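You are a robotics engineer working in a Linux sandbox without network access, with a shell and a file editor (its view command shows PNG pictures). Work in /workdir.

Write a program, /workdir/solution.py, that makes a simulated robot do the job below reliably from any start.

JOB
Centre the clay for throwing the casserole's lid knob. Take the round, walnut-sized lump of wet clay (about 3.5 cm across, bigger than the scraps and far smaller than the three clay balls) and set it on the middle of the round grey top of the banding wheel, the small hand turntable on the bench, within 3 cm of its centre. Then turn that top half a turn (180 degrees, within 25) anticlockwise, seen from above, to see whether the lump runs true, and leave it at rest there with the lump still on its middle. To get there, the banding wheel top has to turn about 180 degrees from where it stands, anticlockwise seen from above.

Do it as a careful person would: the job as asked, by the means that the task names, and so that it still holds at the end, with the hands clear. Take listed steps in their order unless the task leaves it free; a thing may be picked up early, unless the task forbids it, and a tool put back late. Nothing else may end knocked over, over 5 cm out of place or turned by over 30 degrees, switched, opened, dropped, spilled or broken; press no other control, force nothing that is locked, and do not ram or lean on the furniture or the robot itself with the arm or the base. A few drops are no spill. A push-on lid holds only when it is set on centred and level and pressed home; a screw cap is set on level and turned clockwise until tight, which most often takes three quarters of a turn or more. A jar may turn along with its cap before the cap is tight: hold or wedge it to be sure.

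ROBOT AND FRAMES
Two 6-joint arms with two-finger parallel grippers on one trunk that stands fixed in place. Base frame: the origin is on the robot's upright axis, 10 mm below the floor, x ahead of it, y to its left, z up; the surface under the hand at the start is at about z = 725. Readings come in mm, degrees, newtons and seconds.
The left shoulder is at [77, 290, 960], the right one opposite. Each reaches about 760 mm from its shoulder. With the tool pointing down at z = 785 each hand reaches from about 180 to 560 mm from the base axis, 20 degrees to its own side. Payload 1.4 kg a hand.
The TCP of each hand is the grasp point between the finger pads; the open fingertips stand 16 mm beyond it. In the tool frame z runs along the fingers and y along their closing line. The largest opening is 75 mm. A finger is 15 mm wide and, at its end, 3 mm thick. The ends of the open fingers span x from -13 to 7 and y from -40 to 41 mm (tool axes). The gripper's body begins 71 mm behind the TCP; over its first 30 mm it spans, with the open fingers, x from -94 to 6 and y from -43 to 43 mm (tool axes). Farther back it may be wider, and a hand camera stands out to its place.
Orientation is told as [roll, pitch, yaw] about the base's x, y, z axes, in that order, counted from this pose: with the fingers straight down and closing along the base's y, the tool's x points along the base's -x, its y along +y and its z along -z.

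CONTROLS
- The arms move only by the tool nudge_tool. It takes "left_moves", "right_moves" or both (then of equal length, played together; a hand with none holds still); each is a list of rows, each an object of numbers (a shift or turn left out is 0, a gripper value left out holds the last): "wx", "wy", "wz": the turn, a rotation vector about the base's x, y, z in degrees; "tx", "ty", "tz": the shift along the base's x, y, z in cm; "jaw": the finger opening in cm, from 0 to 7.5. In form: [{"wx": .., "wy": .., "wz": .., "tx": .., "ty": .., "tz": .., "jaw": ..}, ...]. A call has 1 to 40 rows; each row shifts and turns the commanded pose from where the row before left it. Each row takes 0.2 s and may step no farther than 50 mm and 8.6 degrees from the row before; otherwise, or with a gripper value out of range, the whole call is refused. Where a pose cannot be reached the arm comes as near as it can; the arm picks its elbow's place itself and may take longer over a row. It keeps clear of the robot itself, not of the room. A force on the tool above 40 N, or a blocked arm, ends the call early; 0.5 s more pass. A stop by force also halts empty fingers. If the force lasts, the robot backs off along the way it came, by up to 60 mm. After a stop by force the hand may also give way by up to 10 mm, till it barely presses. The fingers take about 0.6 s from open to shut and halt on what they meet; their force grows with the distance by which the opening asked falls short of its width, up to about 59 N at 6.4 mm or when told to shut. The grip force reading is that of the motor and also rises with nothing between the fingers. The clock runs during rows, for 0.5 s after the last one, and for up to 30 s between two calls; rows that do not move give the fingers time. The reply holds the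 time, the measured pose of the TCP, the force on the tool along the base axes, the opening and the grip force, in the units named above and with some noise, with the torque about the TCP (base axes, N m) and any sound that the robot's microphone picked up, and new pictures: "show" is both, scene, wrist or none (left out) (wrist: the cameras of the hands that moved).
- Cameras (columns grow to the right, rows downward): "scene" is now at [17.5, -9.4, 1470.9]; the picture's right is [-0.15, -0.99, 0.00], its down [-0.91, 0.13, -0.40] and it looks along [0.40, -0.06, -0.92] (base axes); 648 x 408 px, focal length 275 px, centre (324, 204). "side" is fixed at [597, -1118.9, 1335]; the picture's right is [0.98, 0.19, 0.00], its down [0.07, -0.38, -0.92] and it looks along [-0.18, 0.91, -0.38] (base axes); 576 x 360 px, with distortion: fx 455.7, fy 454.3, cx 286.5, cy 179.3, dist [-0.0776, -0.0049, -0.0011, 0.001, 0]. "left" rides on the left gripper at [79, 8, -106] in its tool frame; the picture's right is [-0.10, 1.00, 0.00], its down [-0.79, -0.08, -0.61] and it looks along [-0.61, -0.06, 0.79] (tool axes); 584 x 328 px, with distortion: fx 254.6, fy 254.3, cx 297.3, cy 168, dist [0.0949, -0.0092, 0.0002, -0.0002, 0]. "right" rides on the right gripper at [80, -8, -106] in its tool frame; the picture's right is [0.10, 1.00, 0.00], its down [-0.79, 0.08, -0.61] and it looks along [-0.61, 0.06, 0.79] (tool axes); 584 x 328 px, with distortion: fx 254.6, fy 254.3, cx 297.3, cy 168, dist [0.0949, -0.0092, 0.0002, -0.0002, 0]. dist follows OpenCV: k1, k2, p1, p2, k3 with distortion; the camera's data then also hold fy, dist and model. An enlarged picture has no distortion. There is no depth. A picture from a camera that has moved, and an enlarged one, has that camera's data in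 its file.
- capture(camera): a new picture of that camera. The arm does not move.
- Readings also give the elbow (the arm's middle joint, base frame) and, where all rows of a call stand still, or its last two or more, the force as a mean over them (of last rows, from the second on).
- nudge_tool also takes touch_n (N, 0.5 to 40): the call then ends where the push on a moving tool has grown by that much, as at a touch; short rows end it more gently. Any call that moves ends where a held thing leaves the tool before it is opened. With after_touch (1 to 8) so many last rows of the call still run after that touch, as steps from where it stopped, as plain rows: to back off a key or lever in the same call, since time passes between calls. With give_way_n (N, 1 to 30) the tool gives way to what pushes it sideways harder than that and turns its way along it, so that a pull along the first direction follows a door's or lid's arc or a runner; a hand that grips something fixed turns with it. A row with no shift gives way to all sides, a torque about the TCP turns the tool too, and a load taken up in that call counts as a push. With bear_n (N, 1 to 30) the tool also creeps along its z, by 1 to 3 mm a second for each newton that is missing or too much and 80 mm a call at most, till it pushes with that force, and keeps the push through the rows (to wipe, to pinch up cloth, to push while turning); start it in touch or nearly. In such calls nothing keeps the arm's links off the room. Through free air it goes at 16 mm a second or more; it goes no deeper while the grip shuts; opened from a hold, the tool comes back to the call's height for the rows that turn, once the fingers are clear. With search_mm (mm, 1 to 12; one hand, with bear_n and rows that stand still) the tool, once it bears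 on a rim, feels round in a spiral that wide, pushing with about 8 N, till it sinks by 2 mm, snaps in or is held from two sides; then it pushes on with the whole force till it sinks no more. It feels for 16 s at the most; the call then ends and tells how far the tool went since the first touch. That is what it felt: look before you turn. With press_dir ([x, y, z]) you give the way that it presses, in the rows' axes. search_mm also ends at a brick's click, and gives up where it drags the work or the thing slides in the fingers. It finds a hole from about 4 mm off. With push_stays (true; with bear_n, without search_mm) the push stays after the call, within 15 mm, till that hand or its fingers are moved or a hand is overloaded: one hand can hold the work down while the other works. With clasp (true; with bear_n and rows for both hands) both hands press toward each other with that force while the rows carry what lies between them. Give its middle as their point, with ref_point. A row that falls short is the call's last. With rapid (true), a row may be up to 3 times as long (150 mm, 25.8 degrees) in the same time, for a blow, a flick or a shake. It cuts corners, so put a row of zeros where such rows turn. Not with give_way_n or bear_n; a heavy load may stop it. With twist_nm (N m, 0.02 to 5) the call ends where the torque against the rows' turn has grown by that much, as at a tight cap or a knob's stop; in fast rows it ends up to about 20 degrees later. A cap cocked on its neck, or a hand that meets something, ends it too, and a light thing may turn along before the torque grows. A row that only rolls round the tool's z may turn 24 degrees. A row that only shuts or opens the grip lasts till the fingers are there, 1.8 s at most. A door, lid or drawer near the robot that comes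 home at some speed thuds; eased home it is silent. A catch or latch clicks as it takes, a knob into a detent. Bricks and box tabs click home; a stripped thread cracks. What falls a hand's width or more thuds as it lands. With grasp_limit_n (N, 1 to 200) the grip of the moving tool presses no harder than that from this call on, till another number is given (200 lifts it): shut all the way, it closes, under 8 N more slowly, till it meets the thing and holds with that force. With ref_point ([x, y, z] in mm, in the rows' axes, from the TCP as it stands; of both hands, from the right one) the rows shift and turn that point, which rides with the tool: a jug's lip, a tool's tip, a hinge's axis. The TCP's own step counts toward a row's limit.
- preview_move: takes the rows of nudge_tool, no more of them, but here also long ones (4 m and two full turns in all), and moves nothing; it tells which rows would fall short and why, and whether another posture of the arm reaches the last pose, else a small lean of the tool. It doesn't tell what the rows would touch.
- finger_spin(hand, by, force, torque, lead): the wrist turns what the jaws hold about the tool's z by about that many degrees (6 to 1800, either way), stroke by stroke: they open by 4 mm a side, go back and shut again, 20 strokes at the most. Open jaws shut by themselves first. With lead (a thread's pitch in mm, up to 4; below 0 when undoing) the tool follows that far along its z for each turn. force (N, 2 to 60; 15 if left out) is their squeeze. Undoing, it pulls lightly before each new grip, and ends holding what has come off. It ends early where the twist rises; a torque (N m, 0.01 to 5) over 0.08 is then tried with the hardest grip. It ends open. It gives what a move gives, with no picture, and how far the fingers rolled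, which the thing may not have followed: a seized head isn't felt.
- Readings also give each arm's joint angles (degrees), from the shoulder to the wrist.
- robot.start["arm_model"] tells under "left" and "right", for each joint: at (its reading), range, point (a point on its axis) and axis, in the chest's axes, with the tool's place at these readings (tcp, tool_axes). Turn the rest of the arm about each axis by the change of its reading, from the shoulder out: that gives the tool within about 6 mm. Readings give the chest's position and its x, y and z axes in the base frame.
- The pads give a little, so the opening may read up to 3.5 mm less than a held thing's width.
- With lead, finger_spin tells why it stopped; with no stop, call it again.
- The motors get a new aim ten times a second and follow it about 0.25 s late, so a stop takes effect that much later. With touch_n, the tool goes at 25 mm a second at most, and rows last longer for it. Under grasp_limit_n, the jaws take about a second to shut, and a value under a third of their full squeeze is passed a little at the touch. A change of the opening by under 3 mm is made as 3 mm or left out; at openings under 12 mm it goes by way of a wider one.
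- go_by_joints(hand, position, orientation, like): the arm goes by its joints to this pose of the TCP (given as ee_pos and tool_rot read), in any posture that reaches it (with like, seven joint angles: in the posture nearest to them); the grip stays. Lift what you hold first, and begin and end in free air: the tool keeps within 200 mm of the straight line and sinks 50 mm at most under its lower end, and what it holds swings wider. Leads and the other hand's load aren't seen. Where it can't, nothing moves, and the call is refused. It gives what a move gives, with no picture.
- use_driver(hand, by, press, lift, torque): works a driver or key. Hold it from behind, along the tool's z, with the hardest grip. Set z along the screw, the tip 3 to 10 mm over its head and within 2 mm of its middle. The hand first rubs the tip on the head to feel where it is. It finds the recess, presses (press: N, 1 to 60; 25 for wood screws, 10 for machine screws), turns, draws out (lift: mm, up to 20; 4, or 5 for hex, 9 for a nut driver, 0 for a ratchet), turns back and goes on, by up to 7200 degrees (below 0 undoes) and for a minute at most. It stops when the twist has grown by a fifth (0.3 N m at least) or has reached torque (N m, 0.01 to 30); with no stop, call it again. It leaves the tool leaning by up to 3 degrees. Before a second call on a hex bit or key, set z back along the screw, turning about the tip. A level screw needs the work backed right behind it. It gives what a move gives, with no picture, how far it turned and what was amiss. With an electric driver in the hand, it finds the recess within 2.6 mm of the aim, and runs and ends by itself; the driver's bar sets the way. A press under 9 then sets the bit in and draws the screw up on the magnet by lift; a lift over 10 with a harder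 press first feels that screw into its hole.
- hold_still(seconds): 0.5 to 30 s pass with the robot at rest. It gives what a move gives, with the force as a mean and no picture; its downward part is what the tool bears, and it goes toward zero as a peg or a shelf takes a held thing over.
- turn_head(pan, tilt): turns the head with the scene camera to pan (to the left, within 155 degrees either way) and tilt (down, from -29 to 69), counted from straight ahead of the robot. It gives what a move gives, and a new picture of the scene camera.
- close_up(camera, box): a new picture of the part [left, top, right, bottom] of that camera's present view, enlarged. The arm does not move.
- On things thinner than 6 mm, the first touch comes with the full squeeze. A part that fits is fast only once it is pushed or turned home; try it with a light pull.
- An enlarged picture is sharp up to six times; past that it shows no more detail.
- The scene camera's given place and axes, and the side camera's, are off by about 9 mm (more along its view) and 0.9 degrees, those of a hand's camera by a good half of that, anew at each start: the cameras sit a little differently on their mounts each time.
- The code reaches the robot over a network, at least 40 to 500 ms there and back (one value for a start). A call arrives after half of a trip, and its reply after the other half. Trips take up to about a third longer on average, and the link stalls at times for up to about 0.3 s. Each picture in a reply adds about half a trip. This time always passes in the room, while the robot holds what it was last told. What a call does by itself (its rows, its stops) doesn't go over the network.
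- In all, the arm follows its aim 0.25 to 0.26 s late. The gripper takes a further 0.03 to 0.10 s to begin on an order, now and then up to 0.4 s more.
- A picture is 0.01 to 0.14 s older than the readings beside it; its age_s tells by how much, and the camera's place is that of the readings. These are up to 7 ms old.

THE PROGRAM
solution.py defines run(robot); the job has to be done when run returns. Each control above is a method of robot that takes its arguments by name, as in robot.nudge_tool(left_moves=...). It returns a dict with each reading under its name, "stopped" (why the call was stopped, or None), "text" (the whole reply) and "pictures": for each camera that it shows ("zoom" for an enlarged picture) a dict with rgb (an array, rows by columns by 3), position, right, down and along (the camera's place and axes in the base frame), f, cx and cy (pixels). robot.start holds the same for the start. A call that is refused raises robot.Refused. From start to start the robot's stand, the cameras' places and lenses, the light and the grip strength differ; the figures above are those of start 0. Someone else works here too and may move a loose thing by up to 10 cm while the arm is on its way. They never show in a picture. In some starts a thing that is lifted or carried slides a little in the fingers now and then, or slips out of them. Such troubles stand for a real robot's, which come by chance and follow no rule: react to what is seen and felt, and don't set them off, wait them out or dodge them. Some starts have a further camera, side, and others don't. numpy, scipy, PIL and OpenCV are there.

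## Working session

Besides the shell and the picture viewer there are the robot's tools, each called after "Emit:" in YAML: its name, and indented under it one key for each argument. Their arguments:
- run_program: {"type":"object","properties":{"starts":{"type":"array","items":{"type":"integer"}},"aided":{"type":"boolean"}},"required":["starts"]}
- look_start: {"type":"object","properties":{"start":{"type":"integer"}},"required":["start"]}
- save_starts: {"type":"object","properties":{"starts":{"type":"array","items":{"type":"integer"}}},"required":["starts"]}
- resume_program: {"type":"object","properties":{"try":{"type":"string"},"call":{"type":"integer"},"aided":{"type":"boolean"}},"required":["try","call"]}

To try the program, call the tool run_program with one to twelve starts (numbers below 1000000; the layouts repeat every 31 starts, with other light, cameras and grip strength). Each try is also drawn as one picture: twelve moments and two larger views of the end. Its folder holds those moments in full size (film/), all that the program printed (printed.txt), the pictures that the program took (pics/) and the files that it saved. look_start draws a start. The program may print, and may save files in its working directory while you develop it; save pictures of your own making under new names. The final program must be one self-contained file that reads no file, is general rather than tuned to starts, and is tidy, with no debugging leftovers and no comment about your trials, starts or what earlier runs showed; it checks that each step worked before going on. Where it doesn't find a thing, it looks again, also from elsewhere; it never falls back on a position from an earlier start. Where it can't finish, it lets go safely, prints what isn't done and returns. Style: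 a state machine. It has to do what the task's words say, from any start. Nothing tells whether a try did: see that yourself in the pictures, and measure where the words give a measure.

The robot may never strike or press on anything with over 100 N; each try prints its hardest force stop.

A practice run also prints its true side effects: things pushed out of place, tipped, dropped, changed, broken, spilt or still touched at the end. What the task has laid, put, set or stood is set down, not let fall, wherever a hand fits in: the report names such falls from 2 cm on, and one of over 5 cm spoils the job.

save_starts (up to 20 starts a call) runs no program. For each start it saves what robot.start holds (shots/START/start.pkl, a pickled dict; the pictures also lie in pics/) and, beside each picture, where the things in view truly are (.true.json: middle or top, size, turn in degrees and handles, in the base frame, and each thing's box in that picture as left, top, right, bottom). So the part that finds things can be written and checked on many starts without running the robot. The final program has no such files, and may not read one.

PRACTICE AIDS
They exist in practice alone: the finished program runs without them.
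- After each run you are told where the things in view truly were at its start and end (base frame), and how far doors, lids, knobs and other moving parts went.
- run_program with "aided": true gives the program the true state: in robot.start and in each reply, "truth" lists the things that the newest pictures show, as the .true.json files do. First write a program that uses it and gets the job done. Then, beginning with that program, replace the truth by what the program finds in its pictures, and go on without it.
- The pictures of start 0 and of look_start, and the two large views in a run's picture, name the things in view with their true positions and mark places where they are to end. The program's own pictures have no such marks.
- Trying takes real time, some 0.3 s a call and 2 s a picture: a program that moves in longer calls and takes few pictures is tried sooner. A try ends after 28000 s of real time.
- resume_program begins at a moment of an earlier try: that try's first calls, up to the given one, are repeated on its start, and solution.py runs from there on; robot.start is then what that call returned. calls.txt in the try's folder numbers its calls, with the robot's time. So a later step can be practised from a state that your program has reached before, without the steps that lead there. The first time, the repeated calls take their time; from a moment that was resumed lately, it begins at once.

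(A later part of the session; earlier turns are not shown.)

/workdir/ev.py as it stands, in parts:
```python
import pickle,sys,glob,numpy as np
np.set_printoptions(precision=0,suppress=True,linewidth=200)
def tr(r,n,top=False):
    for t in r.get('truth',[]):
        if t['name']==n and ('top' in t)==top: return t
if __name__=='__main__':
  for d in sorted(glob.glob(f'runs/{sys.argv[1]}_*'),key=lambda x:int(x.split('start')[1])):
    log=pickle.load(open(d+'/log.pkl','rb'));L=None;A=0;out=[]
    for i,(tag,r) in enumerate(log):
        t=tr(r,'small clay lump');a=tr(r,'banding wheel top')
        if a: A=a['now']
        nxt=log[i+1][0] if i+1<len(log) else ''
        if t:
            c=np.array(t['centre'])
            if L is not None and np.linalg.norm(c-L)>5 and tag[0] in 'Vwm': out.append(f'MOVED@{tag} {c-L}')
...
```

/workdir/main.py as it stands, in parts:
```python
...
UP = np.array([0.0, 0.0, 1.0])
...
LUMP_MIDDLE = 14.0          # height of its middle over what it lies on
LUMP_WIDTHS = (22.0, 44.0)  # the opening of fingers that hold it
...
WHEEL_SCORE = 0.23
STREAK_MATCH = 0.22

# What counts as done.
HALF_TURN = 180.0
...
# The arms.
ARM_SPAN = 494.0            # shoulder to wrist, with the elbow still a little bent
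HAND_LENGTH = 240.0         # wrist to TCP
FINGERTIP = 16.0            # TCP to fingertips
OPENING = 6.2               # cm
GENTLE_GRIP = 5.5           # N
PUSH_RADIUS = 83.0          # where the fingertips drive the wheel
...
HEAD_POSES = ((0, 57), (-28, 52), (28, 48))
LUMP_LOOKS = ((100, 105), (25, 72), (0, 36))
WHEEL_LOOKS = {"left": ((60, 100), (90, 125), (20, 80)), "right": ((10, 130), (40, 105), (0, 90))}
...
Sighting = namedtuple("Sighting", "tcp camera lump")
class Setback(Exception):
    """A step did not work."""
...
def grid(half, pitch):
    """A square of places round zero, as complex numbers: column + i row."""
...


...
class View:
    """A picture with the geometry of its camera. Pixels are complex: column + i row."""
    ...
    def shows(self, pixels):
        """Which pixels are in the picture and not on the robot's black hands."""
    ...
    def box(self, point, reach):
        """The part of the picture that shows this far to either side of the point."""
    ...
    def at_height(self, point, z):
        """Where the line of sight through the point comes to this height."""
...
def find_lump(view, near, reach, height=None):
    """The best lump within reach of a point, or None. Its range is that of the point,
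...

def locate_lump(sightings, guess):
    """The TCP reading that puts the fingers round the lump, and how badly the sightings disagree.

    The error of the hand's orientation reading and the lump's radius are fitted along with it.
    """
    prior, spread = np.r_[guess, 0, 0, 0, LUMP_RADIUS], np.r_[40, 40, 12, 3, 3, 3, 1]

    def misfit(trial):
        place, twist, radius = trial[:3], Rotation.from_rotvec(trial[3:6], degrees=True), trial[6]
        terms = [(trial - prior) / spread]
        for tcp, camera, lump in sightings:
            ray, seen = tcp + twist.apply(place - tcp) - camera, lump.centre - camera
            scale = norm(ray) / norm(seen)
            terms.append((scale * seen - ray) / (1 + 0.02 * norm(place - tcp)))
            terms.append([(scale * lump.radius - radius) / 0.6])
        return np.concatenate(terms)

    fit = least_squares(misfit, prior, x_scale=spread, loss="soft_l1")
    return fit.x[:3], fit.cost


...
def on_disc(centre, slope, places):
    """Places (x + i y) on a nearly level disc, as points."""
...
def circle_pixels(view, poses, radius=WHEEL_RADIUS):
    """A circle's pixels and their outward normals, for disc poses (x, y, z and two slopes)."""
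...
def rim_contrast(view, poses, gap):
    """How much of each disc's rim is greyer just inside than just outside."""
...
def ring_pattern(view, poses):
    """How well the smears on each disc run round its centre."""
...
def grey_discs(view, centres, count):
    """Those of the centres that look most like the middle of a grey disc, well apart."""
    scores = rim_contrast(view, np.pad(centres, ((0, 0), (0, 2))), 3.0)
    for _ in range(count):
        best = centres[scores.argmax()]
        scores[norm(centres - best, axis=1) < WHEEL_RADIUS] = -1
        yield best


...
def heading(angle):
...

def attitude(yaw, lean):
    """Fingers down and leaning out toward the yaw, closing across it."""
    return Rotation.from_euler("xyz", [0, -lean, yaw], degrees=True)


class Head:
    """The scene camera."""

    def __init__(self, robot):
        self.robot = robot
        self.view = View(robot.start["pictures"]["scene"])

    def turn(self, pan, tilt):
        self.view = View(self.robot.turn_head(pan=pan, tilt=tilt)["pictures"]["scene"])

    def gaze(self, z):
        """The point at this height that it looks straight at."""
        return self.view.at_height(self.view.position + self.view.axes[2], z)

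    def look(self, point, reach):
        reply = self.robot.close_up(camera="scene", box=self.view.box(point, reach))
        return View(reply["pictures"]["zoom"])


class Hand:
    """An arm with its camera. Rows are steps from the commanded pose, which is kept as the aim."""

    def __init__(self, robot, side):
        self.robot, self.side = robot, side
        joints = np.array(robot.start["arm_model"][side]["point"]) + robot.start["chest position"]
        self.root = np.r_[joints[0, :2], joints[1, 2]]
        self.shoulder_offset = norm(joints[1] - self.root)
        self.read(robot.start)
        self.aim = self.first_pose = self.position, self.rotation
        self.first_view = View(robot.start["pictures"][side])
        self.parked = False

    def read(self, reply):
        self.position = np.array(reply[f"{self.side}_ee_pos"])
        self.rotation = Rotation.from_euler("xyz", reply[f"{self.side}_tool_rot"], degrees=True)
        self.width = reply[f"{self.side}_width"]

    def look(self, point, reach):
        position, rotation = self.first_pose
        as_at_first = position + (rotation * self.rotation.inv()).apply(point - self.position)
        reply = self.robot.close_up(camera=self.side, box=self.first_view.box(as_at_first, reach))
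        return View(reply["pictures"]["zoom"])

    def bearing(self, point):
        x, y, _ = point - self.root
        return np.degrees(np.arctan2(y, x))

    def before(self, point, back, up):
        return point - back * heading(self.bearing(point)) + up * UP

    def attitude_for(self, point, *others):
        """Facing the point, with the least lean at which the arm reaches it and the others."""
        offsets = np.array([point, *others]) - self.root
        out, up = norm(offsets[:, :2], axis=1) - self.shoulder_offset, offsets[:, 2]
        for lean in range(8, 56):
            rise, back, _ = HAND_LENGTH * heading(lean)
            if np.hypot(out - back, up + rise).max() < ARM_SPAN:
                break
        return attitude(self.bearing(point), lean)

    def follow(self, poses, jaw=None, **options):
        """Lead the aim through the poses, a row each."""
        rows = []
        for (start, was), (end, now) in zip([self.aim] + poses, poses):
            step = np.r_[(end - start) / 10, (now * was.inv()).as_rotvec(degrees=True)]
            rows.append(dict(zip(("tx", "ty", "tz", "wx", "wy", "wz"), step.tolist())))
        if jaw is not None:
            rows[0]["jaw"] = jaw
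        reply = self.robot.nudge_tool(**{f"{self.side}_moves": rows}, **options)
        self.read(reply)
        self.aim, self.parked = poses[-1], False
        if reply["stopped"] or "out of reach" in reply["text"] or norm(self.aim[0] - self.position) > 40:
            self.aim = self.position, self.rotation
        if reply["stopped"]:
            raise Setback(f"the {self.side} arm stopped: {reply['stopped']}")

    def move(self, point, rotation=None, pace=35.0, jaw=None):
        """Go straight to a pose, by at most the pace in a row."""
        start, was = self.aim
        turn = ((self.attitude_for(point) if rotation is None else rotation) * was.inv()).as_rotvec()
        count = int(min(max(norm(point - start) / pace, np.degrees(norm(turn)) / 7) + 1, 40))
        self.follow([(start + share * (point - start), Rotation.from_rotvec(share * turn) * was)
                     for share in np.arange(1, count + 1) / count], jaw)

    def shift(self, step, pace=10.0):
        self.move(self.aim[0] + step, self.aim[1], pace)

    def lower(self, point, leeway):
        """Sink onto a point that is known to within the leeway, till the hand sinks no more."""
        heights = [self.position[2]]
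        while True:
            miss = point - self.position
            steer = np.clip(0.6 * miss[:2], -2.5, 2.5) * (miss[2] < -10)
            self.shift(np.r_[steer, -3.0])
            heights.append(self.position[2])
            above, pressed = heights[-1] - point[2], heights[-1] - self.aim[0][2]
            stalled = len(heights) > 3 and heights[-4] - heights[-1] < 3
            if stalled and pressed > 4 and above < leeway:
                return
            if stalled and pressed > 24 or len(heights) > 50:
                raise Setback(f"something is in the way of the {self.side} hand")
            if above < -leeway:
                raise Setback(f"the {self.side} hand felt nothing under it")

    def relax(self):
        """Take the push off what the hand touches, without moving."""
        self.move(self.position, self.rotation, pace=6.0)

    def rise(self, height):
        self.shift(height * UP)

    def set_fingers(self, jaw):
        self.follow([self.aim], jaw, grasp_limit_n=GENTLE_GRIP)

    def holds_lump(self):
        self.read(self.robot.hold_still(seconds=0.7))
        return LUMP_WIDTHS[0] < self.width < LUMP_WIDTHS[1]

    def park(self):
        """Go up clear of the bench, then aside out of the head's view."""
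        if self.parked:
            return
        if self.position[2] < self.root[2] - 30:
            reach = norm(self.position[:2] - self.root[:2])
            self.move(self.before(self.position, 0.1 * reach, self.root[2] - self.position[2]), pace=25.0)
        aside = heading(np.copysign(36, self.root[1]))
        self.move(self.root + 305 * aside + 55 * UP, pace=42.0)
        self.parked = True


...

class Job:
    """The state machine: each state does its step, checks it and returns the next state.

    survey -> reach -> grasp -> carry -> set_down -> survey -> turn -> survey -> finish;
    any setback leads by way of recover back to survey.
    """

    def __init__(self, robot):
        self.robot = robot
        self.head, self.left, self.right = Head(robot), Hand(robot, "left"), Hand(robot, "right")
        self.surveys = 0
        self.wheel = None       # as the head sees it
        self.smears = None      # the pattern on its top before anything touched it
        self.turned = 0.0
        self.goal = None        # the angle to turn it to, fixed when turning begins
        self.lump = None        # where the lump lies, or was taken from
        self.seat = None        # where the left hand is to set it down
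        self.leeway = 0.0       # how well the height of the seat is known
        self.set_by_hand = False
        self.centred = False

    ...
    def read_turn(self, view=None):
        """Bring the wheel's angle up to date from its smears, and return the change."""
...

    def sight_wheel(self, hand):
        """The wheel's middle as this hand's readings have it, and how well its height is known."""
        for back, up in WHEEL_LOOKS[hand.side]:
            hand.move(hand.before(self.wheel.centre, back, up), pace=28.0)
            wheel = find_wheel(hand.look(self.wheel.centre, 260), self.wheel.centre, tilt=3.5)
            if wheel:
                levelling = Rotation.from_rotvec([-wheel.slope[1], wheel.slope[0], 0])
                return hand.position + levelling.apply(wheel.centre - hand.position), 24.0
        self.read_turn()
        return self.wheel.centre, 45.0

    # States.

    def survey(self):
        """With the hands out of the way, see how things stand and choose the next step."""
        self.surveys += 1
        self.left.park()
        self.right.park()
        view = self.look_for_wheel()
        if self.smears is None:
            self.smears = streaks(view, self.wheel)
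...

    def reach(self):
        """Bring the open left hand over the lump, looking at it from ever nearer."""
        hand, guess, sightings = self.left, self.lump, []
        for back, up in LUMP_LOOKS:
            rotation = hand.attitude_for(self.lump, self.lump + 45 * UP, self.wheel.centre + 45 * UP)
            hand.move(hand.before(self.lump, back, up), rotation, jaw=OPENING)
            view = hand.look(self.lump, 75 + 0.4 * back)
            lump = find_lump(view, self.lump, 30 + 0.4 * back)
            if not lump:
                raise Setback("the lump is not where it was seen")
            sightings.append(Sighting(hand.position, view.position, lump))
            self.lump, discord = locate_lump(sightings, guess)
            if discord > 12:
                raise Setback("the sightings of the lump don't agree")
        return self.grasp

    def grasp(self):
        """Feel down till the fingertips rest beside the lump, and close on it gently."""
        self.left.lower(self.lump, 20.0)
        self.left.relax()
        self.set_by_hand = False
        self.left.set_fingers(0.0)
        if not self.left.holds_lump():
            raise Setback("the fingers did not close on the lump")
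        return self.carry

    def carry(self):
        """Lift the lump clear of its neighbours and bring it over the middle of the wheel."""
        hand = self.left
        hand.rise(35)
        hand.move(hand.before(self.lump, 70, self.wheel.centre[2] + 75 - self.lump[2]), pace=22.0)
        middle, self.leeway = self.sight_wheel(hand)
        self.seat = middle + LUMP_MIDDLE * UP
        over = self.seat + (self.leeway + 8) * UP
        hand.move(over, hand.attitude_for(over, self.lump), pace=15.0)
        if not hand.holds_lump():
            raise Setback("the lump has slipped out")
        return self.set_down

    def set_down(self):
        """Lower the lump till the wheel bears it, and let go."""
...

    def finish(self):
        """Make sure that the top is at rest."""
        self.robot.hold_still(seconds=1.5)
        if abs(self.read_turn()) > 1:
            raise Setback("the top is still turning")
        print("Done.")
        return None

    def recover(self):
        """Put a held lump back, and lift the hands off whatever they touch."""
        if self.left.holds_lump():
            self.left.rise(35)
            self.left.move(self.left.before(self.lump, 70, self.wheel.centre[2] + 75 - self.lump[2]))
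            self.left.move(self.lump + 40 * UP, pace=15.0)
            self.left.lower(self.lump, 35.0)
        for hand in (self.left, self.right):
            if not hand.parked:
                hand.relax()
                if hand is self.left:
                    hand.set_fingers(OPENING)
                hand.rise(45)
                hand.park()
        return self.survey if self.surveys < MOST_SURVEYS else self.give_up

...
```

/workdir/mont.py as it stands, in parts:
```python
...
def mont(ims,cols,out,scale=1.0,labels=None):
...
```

View /workdir/v/a.png

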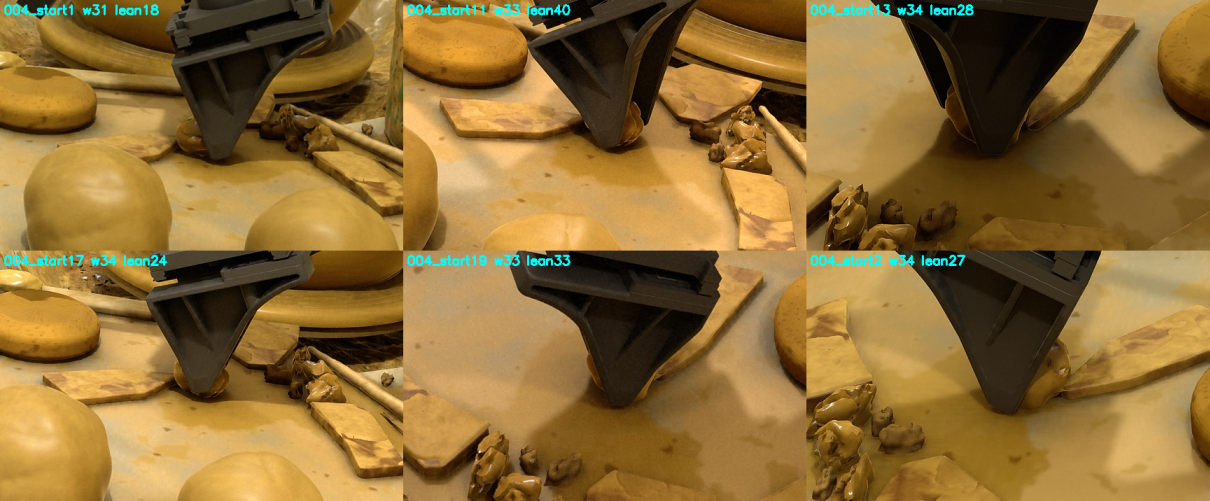

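```bash
cd /workdir && python3 - <<'EOF'
s=open('main.py').read()
a=s.index("def attitude(yaw, lean):");b=s.index("class Head:")
s=s[:a]+s[b:]
a=s.index("class Hand:")
s=s[:a]+'''class Hand:
    """An arm with its camera. Rows are steps from the commanded pose, which is kept as the aim.

    The fingers always point down, leaning away from the arm's root and closing across that way.
    """

    def __init__(self, robot, side):
        self.robot, self.side = robot, side
        self.read(robot.start)
        self.aim = self.first_pose = self.position, self.rotation
        self.first_view = View(robot.start["pictures"][side])
        joints = np.array(robot.start["arm_model"][side]["point"]) + robot.start["chest position"]
        self.root = np.r_[joints[0, :2], joints[1, 2]]
        self.shoulder = norm(joints[1] - self.root)
        self.wrist = self.rotation.inv().apply(joints[4] - self.position)
        self.lean = LEAST_LEAN
        self.parked = False

    def read(self, reply):
        self.position = np.array(reply[f"{self.side}_ee_pos"])
        self.rotation = Rotation.from_euler("xyz", reply[f"{self.side}_tool_rot"], degrees=True)
        self.width = reply[f"{self.side}_width"]

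    def look(self, point, reach):
        position, rotation = self.first_pose
        as_at_first = position + (rotation * self.rotation.inv()).apply(point - self.position)
        reply = self.robot.close_up(camera=self.side, box=self.first_view.box(as_at_first, reach))
        return View(reply["pictures"]["zoom"])

    def bearing(self, point):
        x, y, _ = point - self.root
        return np.degrees(np.arctan2(y, x))

    def distance(self, point):
        return norm((point - self.root)[:2])

    def before(self, point, back, up):
        return point - back * heading(self.bearing(point)) + up * UP

    def pose(self, point, lean):
        return point, Rotation.from_euler("xyz", [0, -lean, self.bearing(point)], degrees=True)

    def lean_for(self, point, least=LEAST_LEAN):
        """The smallest lean at which the arm reaches the point."""
        shoulder = self.root + self.shoulder * heading(self.bearing(point))
        for lean in range(least, MOST_LEAN):
            if norm(point + self.pose(point, lean)[1].apply(self.wrist) - shoulder) < ARM_SPAN:
                return lean
        return MOST_LEAN

    def follow(self, poses, jaw=None, **options):
        """Lead the aim through the poses, a row each."""
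        rows = []
        for (start, was), (end, now) in zip([self.aim] + poses, poses):
            step = np.r_[(end - start) / 10, (now * was.inv()).as_rotvec(degrees=True)]
            rows.append(dict(zip(("tx", "ty", "tz", "wx", "wy", "wz"), step.tolist())))
        if jaw is not None:
            rows[0]["jaw"] = jaw
        reply = self.robot.nudge_tool(**{f"{self.side}_moves": rows}, **options)
        self.read(reply)
        self.aim, self.parked = poses[-1], False
        astray = norm(self.aim[0] - self.position) > 45
        if reply["stopped"] or astray or "out of reach" in reply["text"]:
            self.aim = self.position, self.rotation
        if reply["stopped"] or astray:
            raise Setback(reply["stopped"] or f"the {self.side} hand fell short")

    def glide(self, pose, pace, jaw=None):
        """Go straight to a pose, by at most the pace in a row."""
        start, was = self.aim
        shift, turn = pose[0] - start, (pose[1] * was.inv()).as_rotvec()
        count = int(min(max(norm(shift) / pace, np.degrees(norm(turn)) / 7) + 1, 40))
        self.follow([(start + share * shift, Rotation.from_rotvec(share * turn) * was)
                     for share in np.arange(1, count + 1) / count], jaw)

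    def move(self, point, lean=LEAST_LEAN, pace=35.0, jaw=None):
        self.lean = self.lean_for(point, lean)
        self.glide(self.pose(point, self.lean), pace, jaw)

    def shift(self, step):
        self.glide((self.aim[0] + step, self.aim[1]), 10.0)

    def rise(self, height):
        self.move(self.aim[0] + height * UP, self.lean, pace=10.0)

    def lower(self, point, leeway):
        """Sink onto a point whose height is known to within the leeway, till the hand rests.

        Friction in the joints can hold the hand up too, so a halt counts as a touch only after
        the hand has been sinking freely, or with the aim well below it.
        """
        heights, sinking = [self.position[2]] * 3, False
        while len(heights) < 50:
            self.shift(-3 * UP)
            heights.append(self.position[2])
            sunk = heights[-4] - heights[-1]
            above, pressed = heights[-1] - point[2], heights[-1] - self.aim[0][2]
            sinking = sinking or sunk > 6.5
            if sunk < 2.5 and above < leeway and (sinking or pressed > 14):
                return
            if pressed > 28 or above < -leeway:
                break
        raise Setback(f"the {self.side} hand did not come to rest where it should")

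    def relax(self):
        """Take the push off what the hand touches, without moving."""
        self.glide((self.position, self.rotation), 6.0)

    def set_fingers(self, jaw):
        self.follow([self.aim], jaw, grasp_limit_n=GENTLE_GRIP)

    def holds_lump(self):
        self.read(self.robot.hold_still(seconds=0.7))
        return LUMP_WIDTHS[0] < self.width < LUMP_WIDTHS[1]

    def park(self):
        """Go up clear of the bench, then aside out of the head's view."""
        if self.parked:
            return
        depth = self.root[2] - self.position[2]
        if depth > 30:
            self.move(self.before(self.position, 0.1 * self.distance(self.position), depth), pace=25.0)
        self.move(self.root + 305 * heading(np.copysign(36, self.root[1])) + 55 * UP, pace=42.0)
        self.aim, self.parked = (self.position, self.rotation), True


# ---------------------------------------------------------------------------- the job
'''+s[s.index("\nclass Job:"):]
s=s.replace('''ARM_SPAN = 494.0            # shoulder to wrist, with the elbow still a little bent
HAND_LENGTH = 240.0         # wrist to TCP
FINGERTIP = 16.0            # TCP to fingertips
''','''ARM_SPAN = 500.0            # shoulder to wrist, with the elbow still a little bent
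LEAST_LEAN, GRIP_LEAN, MOST_LEAN = 8, 22, 55
FINGERTIP = 18.0            # height of the TCP over what the fingertips rest on
FINGER_MIDDLE = 7.0         # how far beyond the TCP the middle of the leaning fingers lies
''')
a=s.index("    def reach(self):");b=s.index("    def finish(self):")
s=s[:a]+'''    def reach(self):
        """Bring the open left hand over the lump, looking at it from ever nearer."""
        hand, self.sightings, self.first_guess = self.left, [], self.lump
        room = max(hand.distance(self.lump) - 380, 25)
        for back, up in LUMP_LOOKS:
            self.grip_lean = max(hand.lean_for(self.lump + 36 * UP, GRIP_LEAN),
                                 min(hand.lean_for(self.wheel.centre + 36 * UP), 36))
            hand.move(hand.before(self.lump, min(back, room), up), self.grip_lean, jaw=OPENING)
            if not self.sight_lump(30 + 0.4 * back):
                raise Setback("the lump is not where it was seen")
        return self.grasp

    def grasp(self):
        """Feel down till the fingertips rest on either side of the lump, and close on it gently."""
        hand = self.left
        for tries_left in (2, 1, 0):
            hand.lower(self.lump + (FINGERTIP - LUMP_MIDDLE) * UP, 20.0)
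            hand.relax()
            self.sight_lump(30, hand.position[2] - FINGERTIP + LUMP_MIDDLE)
            miss = (hand.before(self.lump, FINGER_MIDDLE, 0) - hand.position) * [1, 1, 0]
            if norm(miss) < 7 or not tries_left:
                break
            hand.rise(30)
            hand.move(hand.aim[0] + miss, hand.lean, pace=10.0)
        self.set_by_hand = False
        hand.set_fingers(0.0)
        if not hand.holds_lump():
            raise Setback("the fingers did not close on the lump")
        return self.carry

    def carry(self):
        """Lift the lump clear of its neighbours and bring it over the middle of the wheel."""
        hand = self.left
        hand.rise(35)
        self.hover_near_lump()
        middle, self.leeway = self.sight_wheel(hand)
        self.seat = hand.before(middle, FINGER_MIDDLE, FINGERTIP)
        hand.move(self.seat + (self.leeway + 6) * UP, self.grip_lean, pace=15.0)
        if not hand.holds_lump():
            raise Setback("the lump has slipped out")
        return self.set_down

    def set_down(self):
        """Lower the lump till the wheel bears it, and let go."""
        self.left.lower(self.seat, self.leeway)
        self.left.relax()
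        self.set_by_hand = self.left.holds_lump()
        self.left.set_fingers(OPENING)
        self.left.rise(45)
        return self.survey

    def turn(self):
        """Press the shut right fingertips on the top and lead it round, watching its smears.

        The stroke ends at the far side, where the arm's sway on lifting points through the axle.
        """
        hand = self.right
        hand.set_fingers(0.0)
        middle, leeway = self.sight_wheel(hand)
        far = hand.bearing(middle)
        angle = far - (self.goal - self.turned)
        touch = middle + PUSH_RADIUS * heading(angle) + FINGERTIP * UP
        hand.move(touch + (leeway + 12) * UP, PUSH_LEAN, pace=20.0)
        hand.lower(touch, leeway)
        pivot = np.r_[middle[:2], hand.aim[0][2] - 2]
        for _ in range(6):
            sweep = np.clip(self.goal - self.turned, -80, 80)
            if abs(sweep) < 3:
                break
            arc = [pivot + PUSH_RADIUS * heading(angle + part)
                   for part in np.linspace(0, sweep, int(abs(sweep) / 3.5) + 2)[1:]]
            hand.follow([hand.pose(point, hand.lean_for(point + 20 * UP, PUSH_LEAN)) for point in arc])
            angle += sweep
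            if abs(self.read_turn() - sweep) > 35:
                raise Setback("the top does not follow the fingers")
        hand.relax()
        hand.rise(45)
        return self.survey

'''+s[b:]
s=s.replace('''    def sight_wheel(self, hand):''','''    def sight_lump(self, reach, felt_height=None):
        """Look at the lump from the left hand and refine its place. Tells whether it was seen."""
        view = self.left.look(self.lump, reach + 45)
        lump = find_lump(view, self.lump, reach)
        if lump:
            self.sightings.append(Sighting(self.left.position, view.position, lump))
        self.lump, discord = locate_lump(self.sightings, self.first_guess, felt_height)
        if discord > MOST_DISCORD:
            raise Setback("the sightings of the lump don't agree")
        return lump is not None

    def sight_wheel(self, hand):''')
s=s.replace('''    # States.
''','''    def hover_near_lump(self):
        """Bring the left hand over the lump's place, high enough to clear the wheel."""
        up = self.wheel.centre[2] + 75 - self.lump[2]
        self.left.move(self.left.before(self.lump, 0.1 * self.left.distance(self.lump), up), pace=22.0)

    # States.
''')
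s=s.replace('''            self.left.move(self.left.before(self.lump, 70, self.wheel.centre[2] + 75 - self.lump[2]))
            self.left.move(self.lump + 40 * UP, pace=15.0)
''','''            self.hover_near_lump()
            self.left.move(self.left.before(self.lump, FINGER_MIDDLE, 40), self.grip_lean, pace=15.0)
''')
s=s.replace("LEAST_LEAN, GRIP_LEAN, MOST_LEAN = 8, 22, 55","LEAST_LEAN, PUSH_LEAN, GRIP_LEAN, MOST_LEAN = 8, 12, 22, 55")
s=s.replace("STREAK_MATCH = 0.22\n","STREAK_MATCH = 0.22\nMOST_DISCORD = 16.0\n")
s=s.replace("LUMP_LOOKS = ((100, 105), (25, 72), (0, 36))","LUMP_LOOKS = ((100, 105), (30, 74), (9, 38))")
s=s.replace("def locate_lump(sightings, guess):","def locate_lump(sightings, guess, felt_height=None):")
s=s.replace('''np.r_[40, 40, 12, 3, 3, 3, 1]
''','''np.r_[40.0, 40, 20, 3, 3, 3, 1]
    if felt_height is not None:
        prior[2], spread[2] = felt_height, 3
''')
s=s.replace('''        self.seat = None ''','''        self.first_guess = None
        self.sightings = []
        self.grip_lean = GRIP_LEAN
        self.seat = None ''')
open('main.py','w').write(s)
EOF
cat > t10.py <<'EOF'
from main import *
import glob,json,pickle,sys
from ev import tr
from mont import mont
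np.set_printoptions(precision=2,suppress=True,linewidth=200)
ims=[]
for d in sorted(glob.glob('runs/006_*')):
    log=pickle.load(open(d+'/log.pkl','rb'))
    r=[r for t,r in log if t=='close_up'][0];p=r['pictures']['zoom'];p['rgb']=cv2.imread(d+'/pics/004_zoom.png')[...,::-1]
    W=[r for t,r in log if t=='find_wheel' and r][0][1];v=View(p);W=v.at_height(W,806)
    c=on_disc(v.at_height(v.position+v.axes[2],806),np.zeros(2),grid(380,8).ravel());P=np.pad(c,((0,0),(0,2)))
    a=rim_contrast(v,P,3.);b=ring_pattern(v,P);f=v.shows(circle_pixels(v,P)[0]).mean(-1);dd=norm(c-W,axis=1)
    for n,s in(('rim',a),('rim*f',a*f),('ring',b),('both',(a+2*b)*f)): print(n,'%.2f %.2f'%(s[dd<25].max(),s[dd>110].max()),end=' | ')
    print();ims.append(p['rgb'][...,::-1])
mont(ims,2,'v/a.png',.7)
EOF
python3 t10.py
```

```text
rim 0.64 0.47 | rim*f 0.64 0.47 | ring 0.57 0.37 | both 1.79 0.95 | [ WARN:0@1.332] global loadsave.cpp:275 findDecoder imread_('runs/006_start12/pics/004_zoom.png'): can't open/read file: check file path/integrity
Traceback (most recent call last):
  File "/workdir/t10.py", line 9, in <module>
    r=[r for t,r in log if t=='close_up'][0];p=r['pictures']['zoom'];p['rgb']=cv2.imread(d+'/pics/004_zoom.png')[...,::-1]
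                                                                              ~~~~~~~~~~~~~~~~~~~~~~~~~~~~~~~~~~^^^^^^^^^^
TypeError: 'NoneType' object is not subscriptable
```

View /workdir/v/a.png

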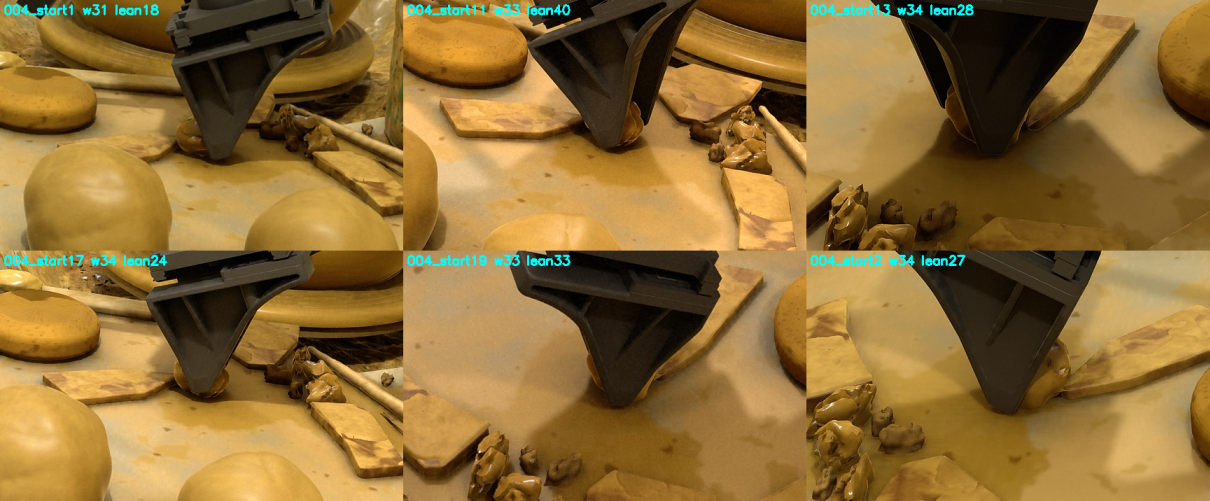

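```bash
cd /workdir && sed -i "s#cv2.imread(d+'/pics/004_zoom.png')#cv2.imread(sorted(glob.glob(d+'/pics/*_zoom.png'))[0])#" t10.py && python3 t10.py
```

```text
rim 0.64 0.47 | rim*f 0.64 0.47 | ring 0.57 0.37 | both 1.79 0.95 | 
rim 0.45 0.49 | rim*f 0.45 0.49 | ring 0.57 0.35 | both 1.50 0.84 | 
rim 0.67 0.46 | rim*f 0.67 0.46 | ring 0.56 0.34 | both 1.78 0.81 | 
rim 0.80 0.40 | rim*f 0.80 0.40 | ring 0.60 0.36 | both 2.00 0.84 | 
```

```bash
cd /workdir && python3 - <<'EOF'
s=open('main.py').read()
s=s.replace('''    """Those of the centres that look most like the middle of a grey disc, well apart."""
    scores = rim_contrast(view, np.pad(centres, ((0, 0), (0, 2))), 3.0)
''','''    """Those of the centres that look most like the middle of a smeared grey disc, well apart."""
    poses = np.pad(centres, ((0, 0), (0, 2)))
    scores = rim_contrast(view, poses, 3.0) + 2 * ring_pattern(view, poses)
''')
open('main.py','w').write(s)
EOF
cat main.py dbg.py > solution.py && python3 -c "import solution"
cat > sm.py <<'EOF'
import pickle,sys,glob,numpy as np
from ev import tr
np.set_printoptions(precision=0,suppress=True,linewidth=200)
f=lambda a:'('+','.join('%.0f'%x for x in a)+')'
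def rad(v,p,s=1):
    a=np.arctan2(p[1]-300*s,p[0]-60);return [v[0]*np.cos(a)+v[1]*np.sin(a),-v[0]*np.sin(a)+v[1]*np.cos(a),v[2]]
for d in sorted(glob.glob(f'runs/{sys.argv[1]}_*'),key=lambda x:int(x.split('start')[1])):
    log=pickle.load(open(d+'/log.pkl','rb'));o=[];st='';last=None;tgt=None;n=0
    for t,r in log:
        if t in('survey','reach','grasp','carry','set_down','turn','finish','recover','give_up','unstick'): st=t;o.append('|'+t[:4].upper())
        elif t=='find_lump' and (r or st!='survey'): o.append('L%.2f'%r[0] if r else 'L-')
        elif t=='find_wheel': o.append('W%.2f'%r[0] if r else 'W-')
        elif t=='locate_lump':
            if st=='grasp': o.append('miss'+f(rad(r[0]-last['left_ee_pos'],r[0]))+'c%.0f'%r[1])
            elif r[1]>6: o.append('c%.0f'%r[1])
        elif t=='turn_between':
            if r[1]<.995 and st!='finish': o.append('%.0f°'%r[0]+('(%.2f)'%r[1] if r[1]<.6 else ''))
        elif t=='lower': tgt=r[0];n=0
        elif t=='relax' and tgt is not None:
            h='right' if st=='turn' else 'left'
            if h=='left': o.append('rest'+f(rad(last[h+'_ee_pos']-tgt,tgt))+'ln%.0f'%-last['left_tool_rot'][1])
            tgt=None
        elif t in('nudge_tool','hold_still'):
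            last=r
            if 'out of reach' in r['text']: o.append('SHORT')
            if r['stopped']: o.append('STOP:'+r['stopped'][20:60])
            if t=='hold_still' and st!='finish': o.append('w%.0f'%r['left_width'])
    print(d[9:],' '.join(o))
EOF
```

```text
(no output)
```

Emit:
run_program:
  starts: [0,5,12,11,20,1]
  aided: true

```text
start 0: the program ran to its end; ended at 118 s after 100 calls; force stops 0; side effects: none; picture: runs/007_start0/film.png
truly, at the start (base frame, mm): small clay lump middle [655.0, 177.0, 739.0]; banding wheel top [404.0, -193.0, 806.0], turned 169.0 degrees; banding wheel top middle [404.0, -193.0, 797.0], turned to -0.0 degrees (shut 0.0, open 360.0); banding wheel middle [404.0, -193.0, 750.0], turned 169.0 degrees; muddy round sponge middle [540.0, 223.0, 736.0]; middle-sized clay ball middle [580.0, -5.0, 756.0]; wet clay dab middle [508.0, 294.0, 738.0]; pointed wooden rib middle [599.0, 158.0, 728.0], turned -91.0 degrees; top bench drawer middle [412.0, -126.0, 584.0], slid to 0.0 (shut 0.0, open 360.0)
truly, at the end (base frame, mm): small clay lump middle [399.0, -194.0, 820.0]; banding wheel top [404.0, -193.0, 806.0], turned -13.0 degrees; banding wheel top middle [404.0, -193.0, 797.0], turned to 178.0 degrees (shut 0.0, open 360.0); dry clay scrap middle [318.0, -542.0, 730.0], turned -91.0 degrees; dry clay scrap middle [268.0, -541.0, 727.0], turned -91.0 degrees; plaster block middle [327.0, -643.0, 742.0], turned -91.0 degrees; kitchen scale tare button middle [516.0, -576.0, 744.0], slid to -0.0 (shut 0.0, open 2.0); wet clay dab middle [508.0, 294.0, 738.0]; kitchen scale middle [599.0, -516.0, 734.0], turned -87.0 degrees; muddy loop tool middle [333.0, -816.0, 732.0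], turned -91.0 degrees; banding wheel middle [404.0, -193.0, 750.0], turned 169.0 degrees; dry clay crumb middle [540.0, 481.0, 652.0], turned -71.0 degrees; dry clay crumb middle [541.0, 512.0, 647.0], turned -91.0 degrees; muddy round sponge middle [540.0, 223.0, 736.0]; dry clay crumb middle [554.0, 395.0, 646.0], turned -81.0 degrees
truly, parts that move: banding wheel top turns from 0 (shut) to 360 (open) degrees: -0 at the start, -0 to 178 on the way, 178 at the end; top bench drawer slides from 0 (shut) to 360 (open) mm: 0 at the start, 0 to 0 on the way, 0 at the end; kitchen scale tare button slides from 0 (shut) to 2 (open) mm: -0 at the start, -0 to -0 on the way, -0 at the end
The lump is 6 mm from the middle; the top has turned 178 degrees.
Done.

start 5: the program ran to its end; ended at 118 s after 97 calls; force stops 0; side effects: none; picture: runs/007_start5/film.png
truly, at the start (base frame, mm): small clay lump middle [656.0, 193.0, 735.0]; banding wheel top [405.0, -176.0, 802.0], turned 169.0 degrees; banding wheel top middle [405.0, -176.0, 794.0], turned to -0.0 degrees (shut 0.0, open 360.0); banding wheel middle [405.0, -176.0, 746.0], turned 169.0 degrees; middle-sized clay ball middle [581.0, 11.0, 752.0]; muddy round sponge middle [541.0, 239.0, 733.0]; wet clay dab middle [510.0, 310.0, 734.0]; top bench drawer middle [413.0, -110.0, 581.0], slid to 0.0 (shut 0.0, open 360.0); pointed wooden rib middle [600.0, 174.0, 724.0], turned -91.0 degrees
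truly, at the end (base frame, mm): small clay lump middle [397.0, -176.0, 816.0]; banding wheel top [405.0, -176.0, 802.0], turned -12.0 degrees; banding wheel top middle [405.0, -176.0, 794.0], turned to 179.4 degrees (shut 0.0, open 360.0); dry clay scrap middle [319.0, -525.0, 727.0], turned -91.0 degrees; dry clay scrap middle [269.0, -524.0, 723.0], turned -91.0 degrees; plaster block middle [328.0, -626.0, 738.0], turned -91.0 degrees; kitchen scale tare button middle [516.0, -559.0, 741.0], slid to -0.0 (shut 0.0, open 2.0); wet clay dab middle [510.0, 310.0, 734.0]; kitchen scale middle [599.0, -500.0, 730.0], turned -87.0 degrees; muddy loop tool middle [333.0, -799.0, 729.0], turned -91.0 degrees; banding wheel middle [405.0, -176.0, 746.0], turned 169.0 degrees; muddy round sponge middle [541.0, 239.0, 733.0]; dry clay crumb middle [542.0, 498.0, 649.0], turned -71.0 degrees; dry clay crumb middle [543.0, 528.0, 643.0], turned -91.0 degrees
truly, parts that move: banding wheel top turns from 0 (shut) to 360 (open) degrees: -0 at the start, -0.4 to 179.5 on the way, 179.4 at the end; top bench drawer slides from 0 (shut) to 360 (open) mm: 0 at the start, 0 to 0 on the way, 0 at the end; kitchen scale tare button slides from 0 (shut) to 2 (open) mm: -0 at the start, -0 to -0 on the way, -0 at the end; middle bench drawer slides from 0 (shut) to 360 (open) mm: 0 at the start, 0 to 0 on the way, 0 at the end
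The lump is 9 mm from the middle; the top has turned 180 degrees.
Done.

start 12: the program ran to its end; ended at 136 s after 98 calls; force stops 0; side effects: none; picture: runs/007_start12/film.png
truly, at the start (base frame, mm): small clay lump middle [618.0, 255.0, 735.0]; banding wheel top [420.0, -145.0, 802.0], turned 177.0 degrees; banding wheel top middle [420.0, -145.0, 794.0], turned to -0.0 degrees (shut 0.0, open 360.0); banding wheel middle [420.0, -145.0, 747.0], turned 177.0 degrees; middle-sized clay ball middle [569.0, 64.0, 753.0]; muddy round sponge middle [498.0, 285.0, 733.0]; wet clay dab middle [457.0, 351.0, 734.0]; top bench drawer middle [418.0, -79.0, 581.0], slid to 0.0 (shut 0.0, open 360.0); pointed wooden rib middle [565.0, 229.0, 725.0], turned -83.0 degrees
truly, at the end (base frame, mm): small clay lump middle [420.0, -149.0, 816.0]; banding wheel top [420.0, -145.0, 802.0], turned -4.0 degrees; banding wheel top middle [420.0, -145.0, 794.0], turned to 178.8 degrees (shut 0.0, open 360.0); dry clay scrap middle [333.0, -508.0, 724.0], turned -83.0 degrees; dry clay scrap middle [382.0, -502.0, 727.0], turned -83.0 degrees; plaster block middle [405.0, -602.0, 739.0], turned -83.0 degrees; wet clay dab middle [457.0, 351.0, 734.0]; muddy round sponge middle [495.0, 284.0, 733.0]; kitchen scale tare button middle [583.0, -510.0, 741.0], slid to -0.0 (shut 0.0, open 2.0); dry clay crumb middle [463.0, 541.0, 649.0], turned -63.0 degrees; muddy loop tool middle [435.0, -772.0, 729.0], turned -83.0 degrees; dry clay crumb middle [459.0, 571.0, 644.0], turned -83.0 degrees; dry clay crumb middle [489.0, 457.0, 643.0], turned -73.0 degrees; wet clay casserole middle [599.0, 631.0, 770.0]; dry clay crumb middle [530.0, 465.0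, 643.0], turned -13.0 degrees; pointed wooden rib middle [559.0, 265.0, 725.0], turned -33.0 degrees
truly, parts that move: banding wheel top turns from 0 (shut) to 360 (open) degrees: -0 at the start, -0 to 178.9 on the way, 178.8 at the end; top bench drawer slides from 0 (shut) to 360 (open) mm: 0 at the start, 0 to 0 on the way, 0 at the end; kitchen scale tare button slides from 0 (shut) to 2 (open) mm: -0 at the start, -0 to -0 on the way, -0 at the end; middle bench drawer slides from 0 (shut) to 360 (open) mm: 0 at the start, 0 to 0 on the way, 0 at the end
The lump is 3 mm from the middle; the top has turned 179 degrees.
Done.

start 11: the program ran to its end; ended at 124 s after 111 calls; force stops 0; side effects: none; picture: runs/007_start11/film.png
truly, at the start (base frame, mm): small clay lump middle [680.0, 165.0, 725.0]; banding wheel top [415.0, -195.0, 792.0], turned 167.0 degrees; banding wheel top middle [415.0, -195.0, 784.0], turned to -0.0 degrees (shut 0.0, open 360.0); banding wheel middle [415.0, -195.0, 736.0], turned 167.0 degrees; middle-sized clay ball middle [598.0, -14.0, 742.0]; muddy round sponge middle [567.0, 216.0, 723.0]; wet clay dab middle [538.0, 287.0, 724.0]; top bench drawer middle [425.0, -128.0, 571.0], slid to 0.0 (shut 0.0, open 360.0); pointed wooden rib middle [623.0, 148.0, 714.0], turned -93.0 degrees; small clay ball middle [714.0, -46.0, 739.0]
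truly, at the end (base frame, mm): small clay lump middle [404.0, -194.0, 806.0]; banding wheel top [415.0, -195.0, 792.0], turned -13.0 degrees; banding wheel top middle [415.0, -195.0, 784.0], turned to 180.1 degrees (shut 0.0, open 360.0); dry clay scrap middle [315.0, -539.0, 717.0], turned -93.0 degrees; dry clay scrap middle [265.0, -537.0, 713.0], turned -93.0 degrees; plaster block middle [320.0, -641.0, 728.0], turned -93.0 degrees; kitchen scale tare button middle [511.0, -582.0, 730.0], slid to -0.0 (shut 0.0, open 2.0); wet clay dab middle [538.0, 287.0, 724.0]; kitchen scale middle [596.0, -526.0, 720.0], turned -89.0 degrees; banding wheel middle [415.0, -195.0, 736.0], turned 167.0 degrees; muddy loop tool middle [319.0, -814.0, 719.0], turned -93.0 degrees
truly, parts that move: banding wheel top turns from 0 (shut) to 360 (open) degrees: -0 at the start, -0 to 180.1 on the way, 180.1 at the end; top bench drawer slides from 0 (shut) to 360 (open) mm: 0 at the start, 0 to 0 on the way, 0 at the end; kitchen scale tare button slides from 0 (shut) to 2 (open) mm: -0 at the start, -0 to -0 on the way, -0 at the end; middle bench drawer slides from 0 (shut) to 360 (open) mm: 0 at the start, 0 to 0 on the way, 0 at the end
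The lump is 12 mm from the middle; the top has turned 180 degrees.
Done.

start 20: the program ran to its end; ended at 127 s after 98 calls; force stops 0; side effects: none; picture: runs/007_start20/film.png
truly, at the start (base frame, mm): small clay lump middle [683.0, 199.0, 735.0]; banding wheel top [422.0, -164.0, 803.0], turned 167.0 degrees; banding wheel top middle [422.0, -164.0, 794.0], turned to -0.0 degrees (shut 0.0, open 360.0); banding wheel middle [422.0, -164.0, 747.0], turned 167.0 degrees; middle-sized clay ball middle [603.0, 19.0, 753.0]; wet clay dab middle [540.0, 320.0, 735.0]; muddy round sponge middle [569.0, 248.0, 733.0]; top bench drawer middle [431.0, -97.0, 581.0], slid to 0.0 (shut 0.0, open 360.0); pointed wooden rib middle [626.0, 181.0, 725.0], turned -93.0 degrees
truly, at the end (base frame, mm): small clay lump middle [420.0, -163.0, 816.0]; banding wheel top [422.0, -164.0, 803.0], turned -14.0 degrees; banding wheel top middle [422.0, -164.0, 794.0], turned to 178.9 degrees (shut 0.0, open 360.0); dry clay scrap middle [326.0, -510.0, 727.0], turned -93.0 degrees; plaster block middle [332.0, -612.0, 739.0], turned -93.0 degrees; kitchen scale tare button middle [522.0, -550.0, 741.0], slid to -0.0 (shut 0.0, open 2.0); wet clay dab middle [540.0, 320.0, 735.0]; muddy loop tool middle [333.0, -784.0, 729.0], turned -93.0 degrees; kitchen scale middle [607.0, -493.0, 731.0], turned -89.0 degrees; banding wheel middle [422.0, -164.0, 747.0], turned 167.0 degrees; muddy round sponge middle [569.0, 248.0, 733.0]
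truly, parts that move: banding wheel top turns from 0 (shut) to 360 (open) degrees: -0 at the start, -0 to 178.9 on the way, 178.9 at the end; top bench drawer slides from 0 (shut) to 360 (open) mm: 0 at the start, 0 to 0 on the way, 0 at the end; kitchen scale tare button slides from 0 (shut) to 2 (open) mm: -0 at the start, -0 to -0 on the way, -0 at the end; middle bench drawer slides from 0 (shut) to 360 (open) mm: 0 at the start, 0 to 0 on the way, 0 at the end
The lump is 4 mm from the middle; the top has turned 179 degrees.
Done.

start 1: the program ran to its end; ended at 140 s after 113 calls; force stops 0; side effects: none; picture: runs/007_start1/film.png
truly, at the start (base frame, mm): small clay lump middle [601.0, 271.0, 729.0]; banding wheel top [398.0, -127.0, 797.0], turned 176.0 degrees; banding wheel top middle [398.0, -127.0, 788.0], turned to -0.0 degrees (shut 0.0, open 360.0); banding wheel middle [398.0, -127.0, 741.0], turned 176.0 degrees; muddy round sponge middle [481.0, 302.0, 727.0]; wet clay dab middle [441.0, 368.0, 729.0]; pointed wooden rib middle [548.0, 245.0, 719.0], turned -84.0 degrees; middle-sized clay ball middle [549.0, 80.0, 747.0]; top bench drawer middle [397.0, -60.0, 575.0], slid to 0.0 (shut 0.0, open 360.0); square wooden rib middle [618.0, 364.0, 718.0], turned -84.0 degrees; dry clay scrap middle [646.0, 313.0, 722.0], turned 15.0 degrees; dry clay scrap middle [659.0, 298.0, 720.0], turned -60.0 degrees
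truly, at the end (base frame, mm): small clay lump middle [395.0, -119.0, 810.0]; banding wheel top [398.0, -127.0, 797.0], turned -2.0 degrees; banding wheel top middle [398.0, -127.0, 788.0], turned to 181.6 degrees (shut 0.0, open 360.0); dry clay scrap middle [306.0, -489.0, 718.0], turned -84.0 degrees; dry clay scrap middle [355.0, -484.0, 721.0], turned -84.0 degrees; plaster block middle [377.0, -584.0, 733.0], turned -84.0 degrees; wet clay dab middle [441.0, 368.0, 729.0]; kitchen scale tare button middle [555.0, -494.0, 735.0], slid to -0.0 (shut 0.0, open 2.0); muddy round sponge middle [481.0, 302.0, 727.0]; muddy loop tool middle [404.0, -754.0, 723.0], turned -84.0 degrees; dry clay crumb middle [450.0, 558.0, 643.0], turned -64.0 degrees; wet clay casserole middle [587.0, 647.0, 764.0]; dry clay crumb middle [446.0, 589.0, 638.0], turned -84.0 degrees; dry clay crumb middle [474.0, 474.0, 637.0], turned -74.0 degrees; kitchen scale middle [630.0, -424.0, 725.0], turned -80.0 degrees; dry clay crumb middle [515.0, 482.0, 637.0], turned -14.0 degrees
truly, parts that move: banding wheel top turns from 0 (shut) to 360 (open) degrees: -0 at the start, -0 to 181.7 on the way, 181.6 at the end; top bench drawer slides from 0 (shut) to 360 (open) mm: 0 at the start, 0 to 0 on the way, 0 at the end; kitchen scale tare button slides from 0 (shut) to 2 (open) mm: -0 at the start, -0 to -0 on the way, -0 at the end
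The lump is 10 mm from the middle; the top has turned 182 degrees.
Done.
```

```bash
cd /workdir && python3 sm.py 007
```

```text
start0 |SURV W0.62 L1.89 |REAC L1.81 L1.99 L2.28 |GRAS rest(-2,1,-10)ln34 L1.91 miss(4,-1,-4)c2 w33 |CARR W0.36 w33 |SET_ rest(7,4,2)ln37 w33 |SURV W0.56 0° L2.43 |TURN W0.53 91° 166° 178° |SURV W0.65 178° L2.52 |FINI
start1 |SURV W0.64 L1.83 |REAC L1.87 L1.97 L2.24 |GRAS rest(-5,1,3)ln22 L2.03 miss(-7,-1,-8)c4 rest(-5,0,-3)ln22 L2.01 miss(5,-2,-10)c5 w33 |CARR W0.43 w33 |SET_ rest(7,3,3)ln24 w33 |SURV W0.56 6° L2.49 |TURN W0.52 97° 170° 182° |SURV W0.61 182° L2.48 |FINI
start5 |SURV W0.64 L1.87 |REAC L1.77 L1.88 L2.25 |GRAS rest(-2,-1,-3)ln34 L1.72 miss(2,2,-5)c1 w33 |CARR W0.38 w33 |SET_ rest(7,2,9)ln35 w33 |SURV W0.61 0° L2.37 |TURN W0.53 92° 167° 179° |SURV W0.68 180° L2.49 |FINI
start11 |SURV W0.66 L1.65 |REAC L1.85 L1.94 L2.02 |GRAS rest(-6,3,-3)ln38 L1.95 miss(-3,-3,-12)c3 rest(-9,1,-3)ln38 L1.87 miss(8,-3,-11)c3 w33 |CARR W0.43 w33 |SET_ rest(7,4,5)ln40 w33 |SURV W0.61 0° L2.37 |TURN W0.51 99° 180° |SURV W0.68 180° L2.47 |FINI
start12 |SURV W0.67 L1.79 |REAC L1.72 L1.75 L2.15 |GRAS rest(-1,2,-6)ln26 L2.05 miss(4,-3,-4)c1 w33 |CARR W0.32 w33 |SET_ rest(7,1,1)ln28 w33 |SURV W0.66 0° L2.35 |TURN W0.46 88° 162° 179° |SURV W0.64 179° L2.47 |FINI
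start20 |SURV W0.59 L1.68 |REAC L1.73 L1.89 L2.07 |GRAS rest(-8,3,1)ln40 L1.79 miss(5,-4,-4)c3 w33 |CARR W0.40 w33 |SET_ rest(7,3,6)ln40 w33 |SURV W0.57 0° L2.27 |TURN W0.59 85° 157° 176° 179° |SURV W0.61 179° L2.40 |FINI
```

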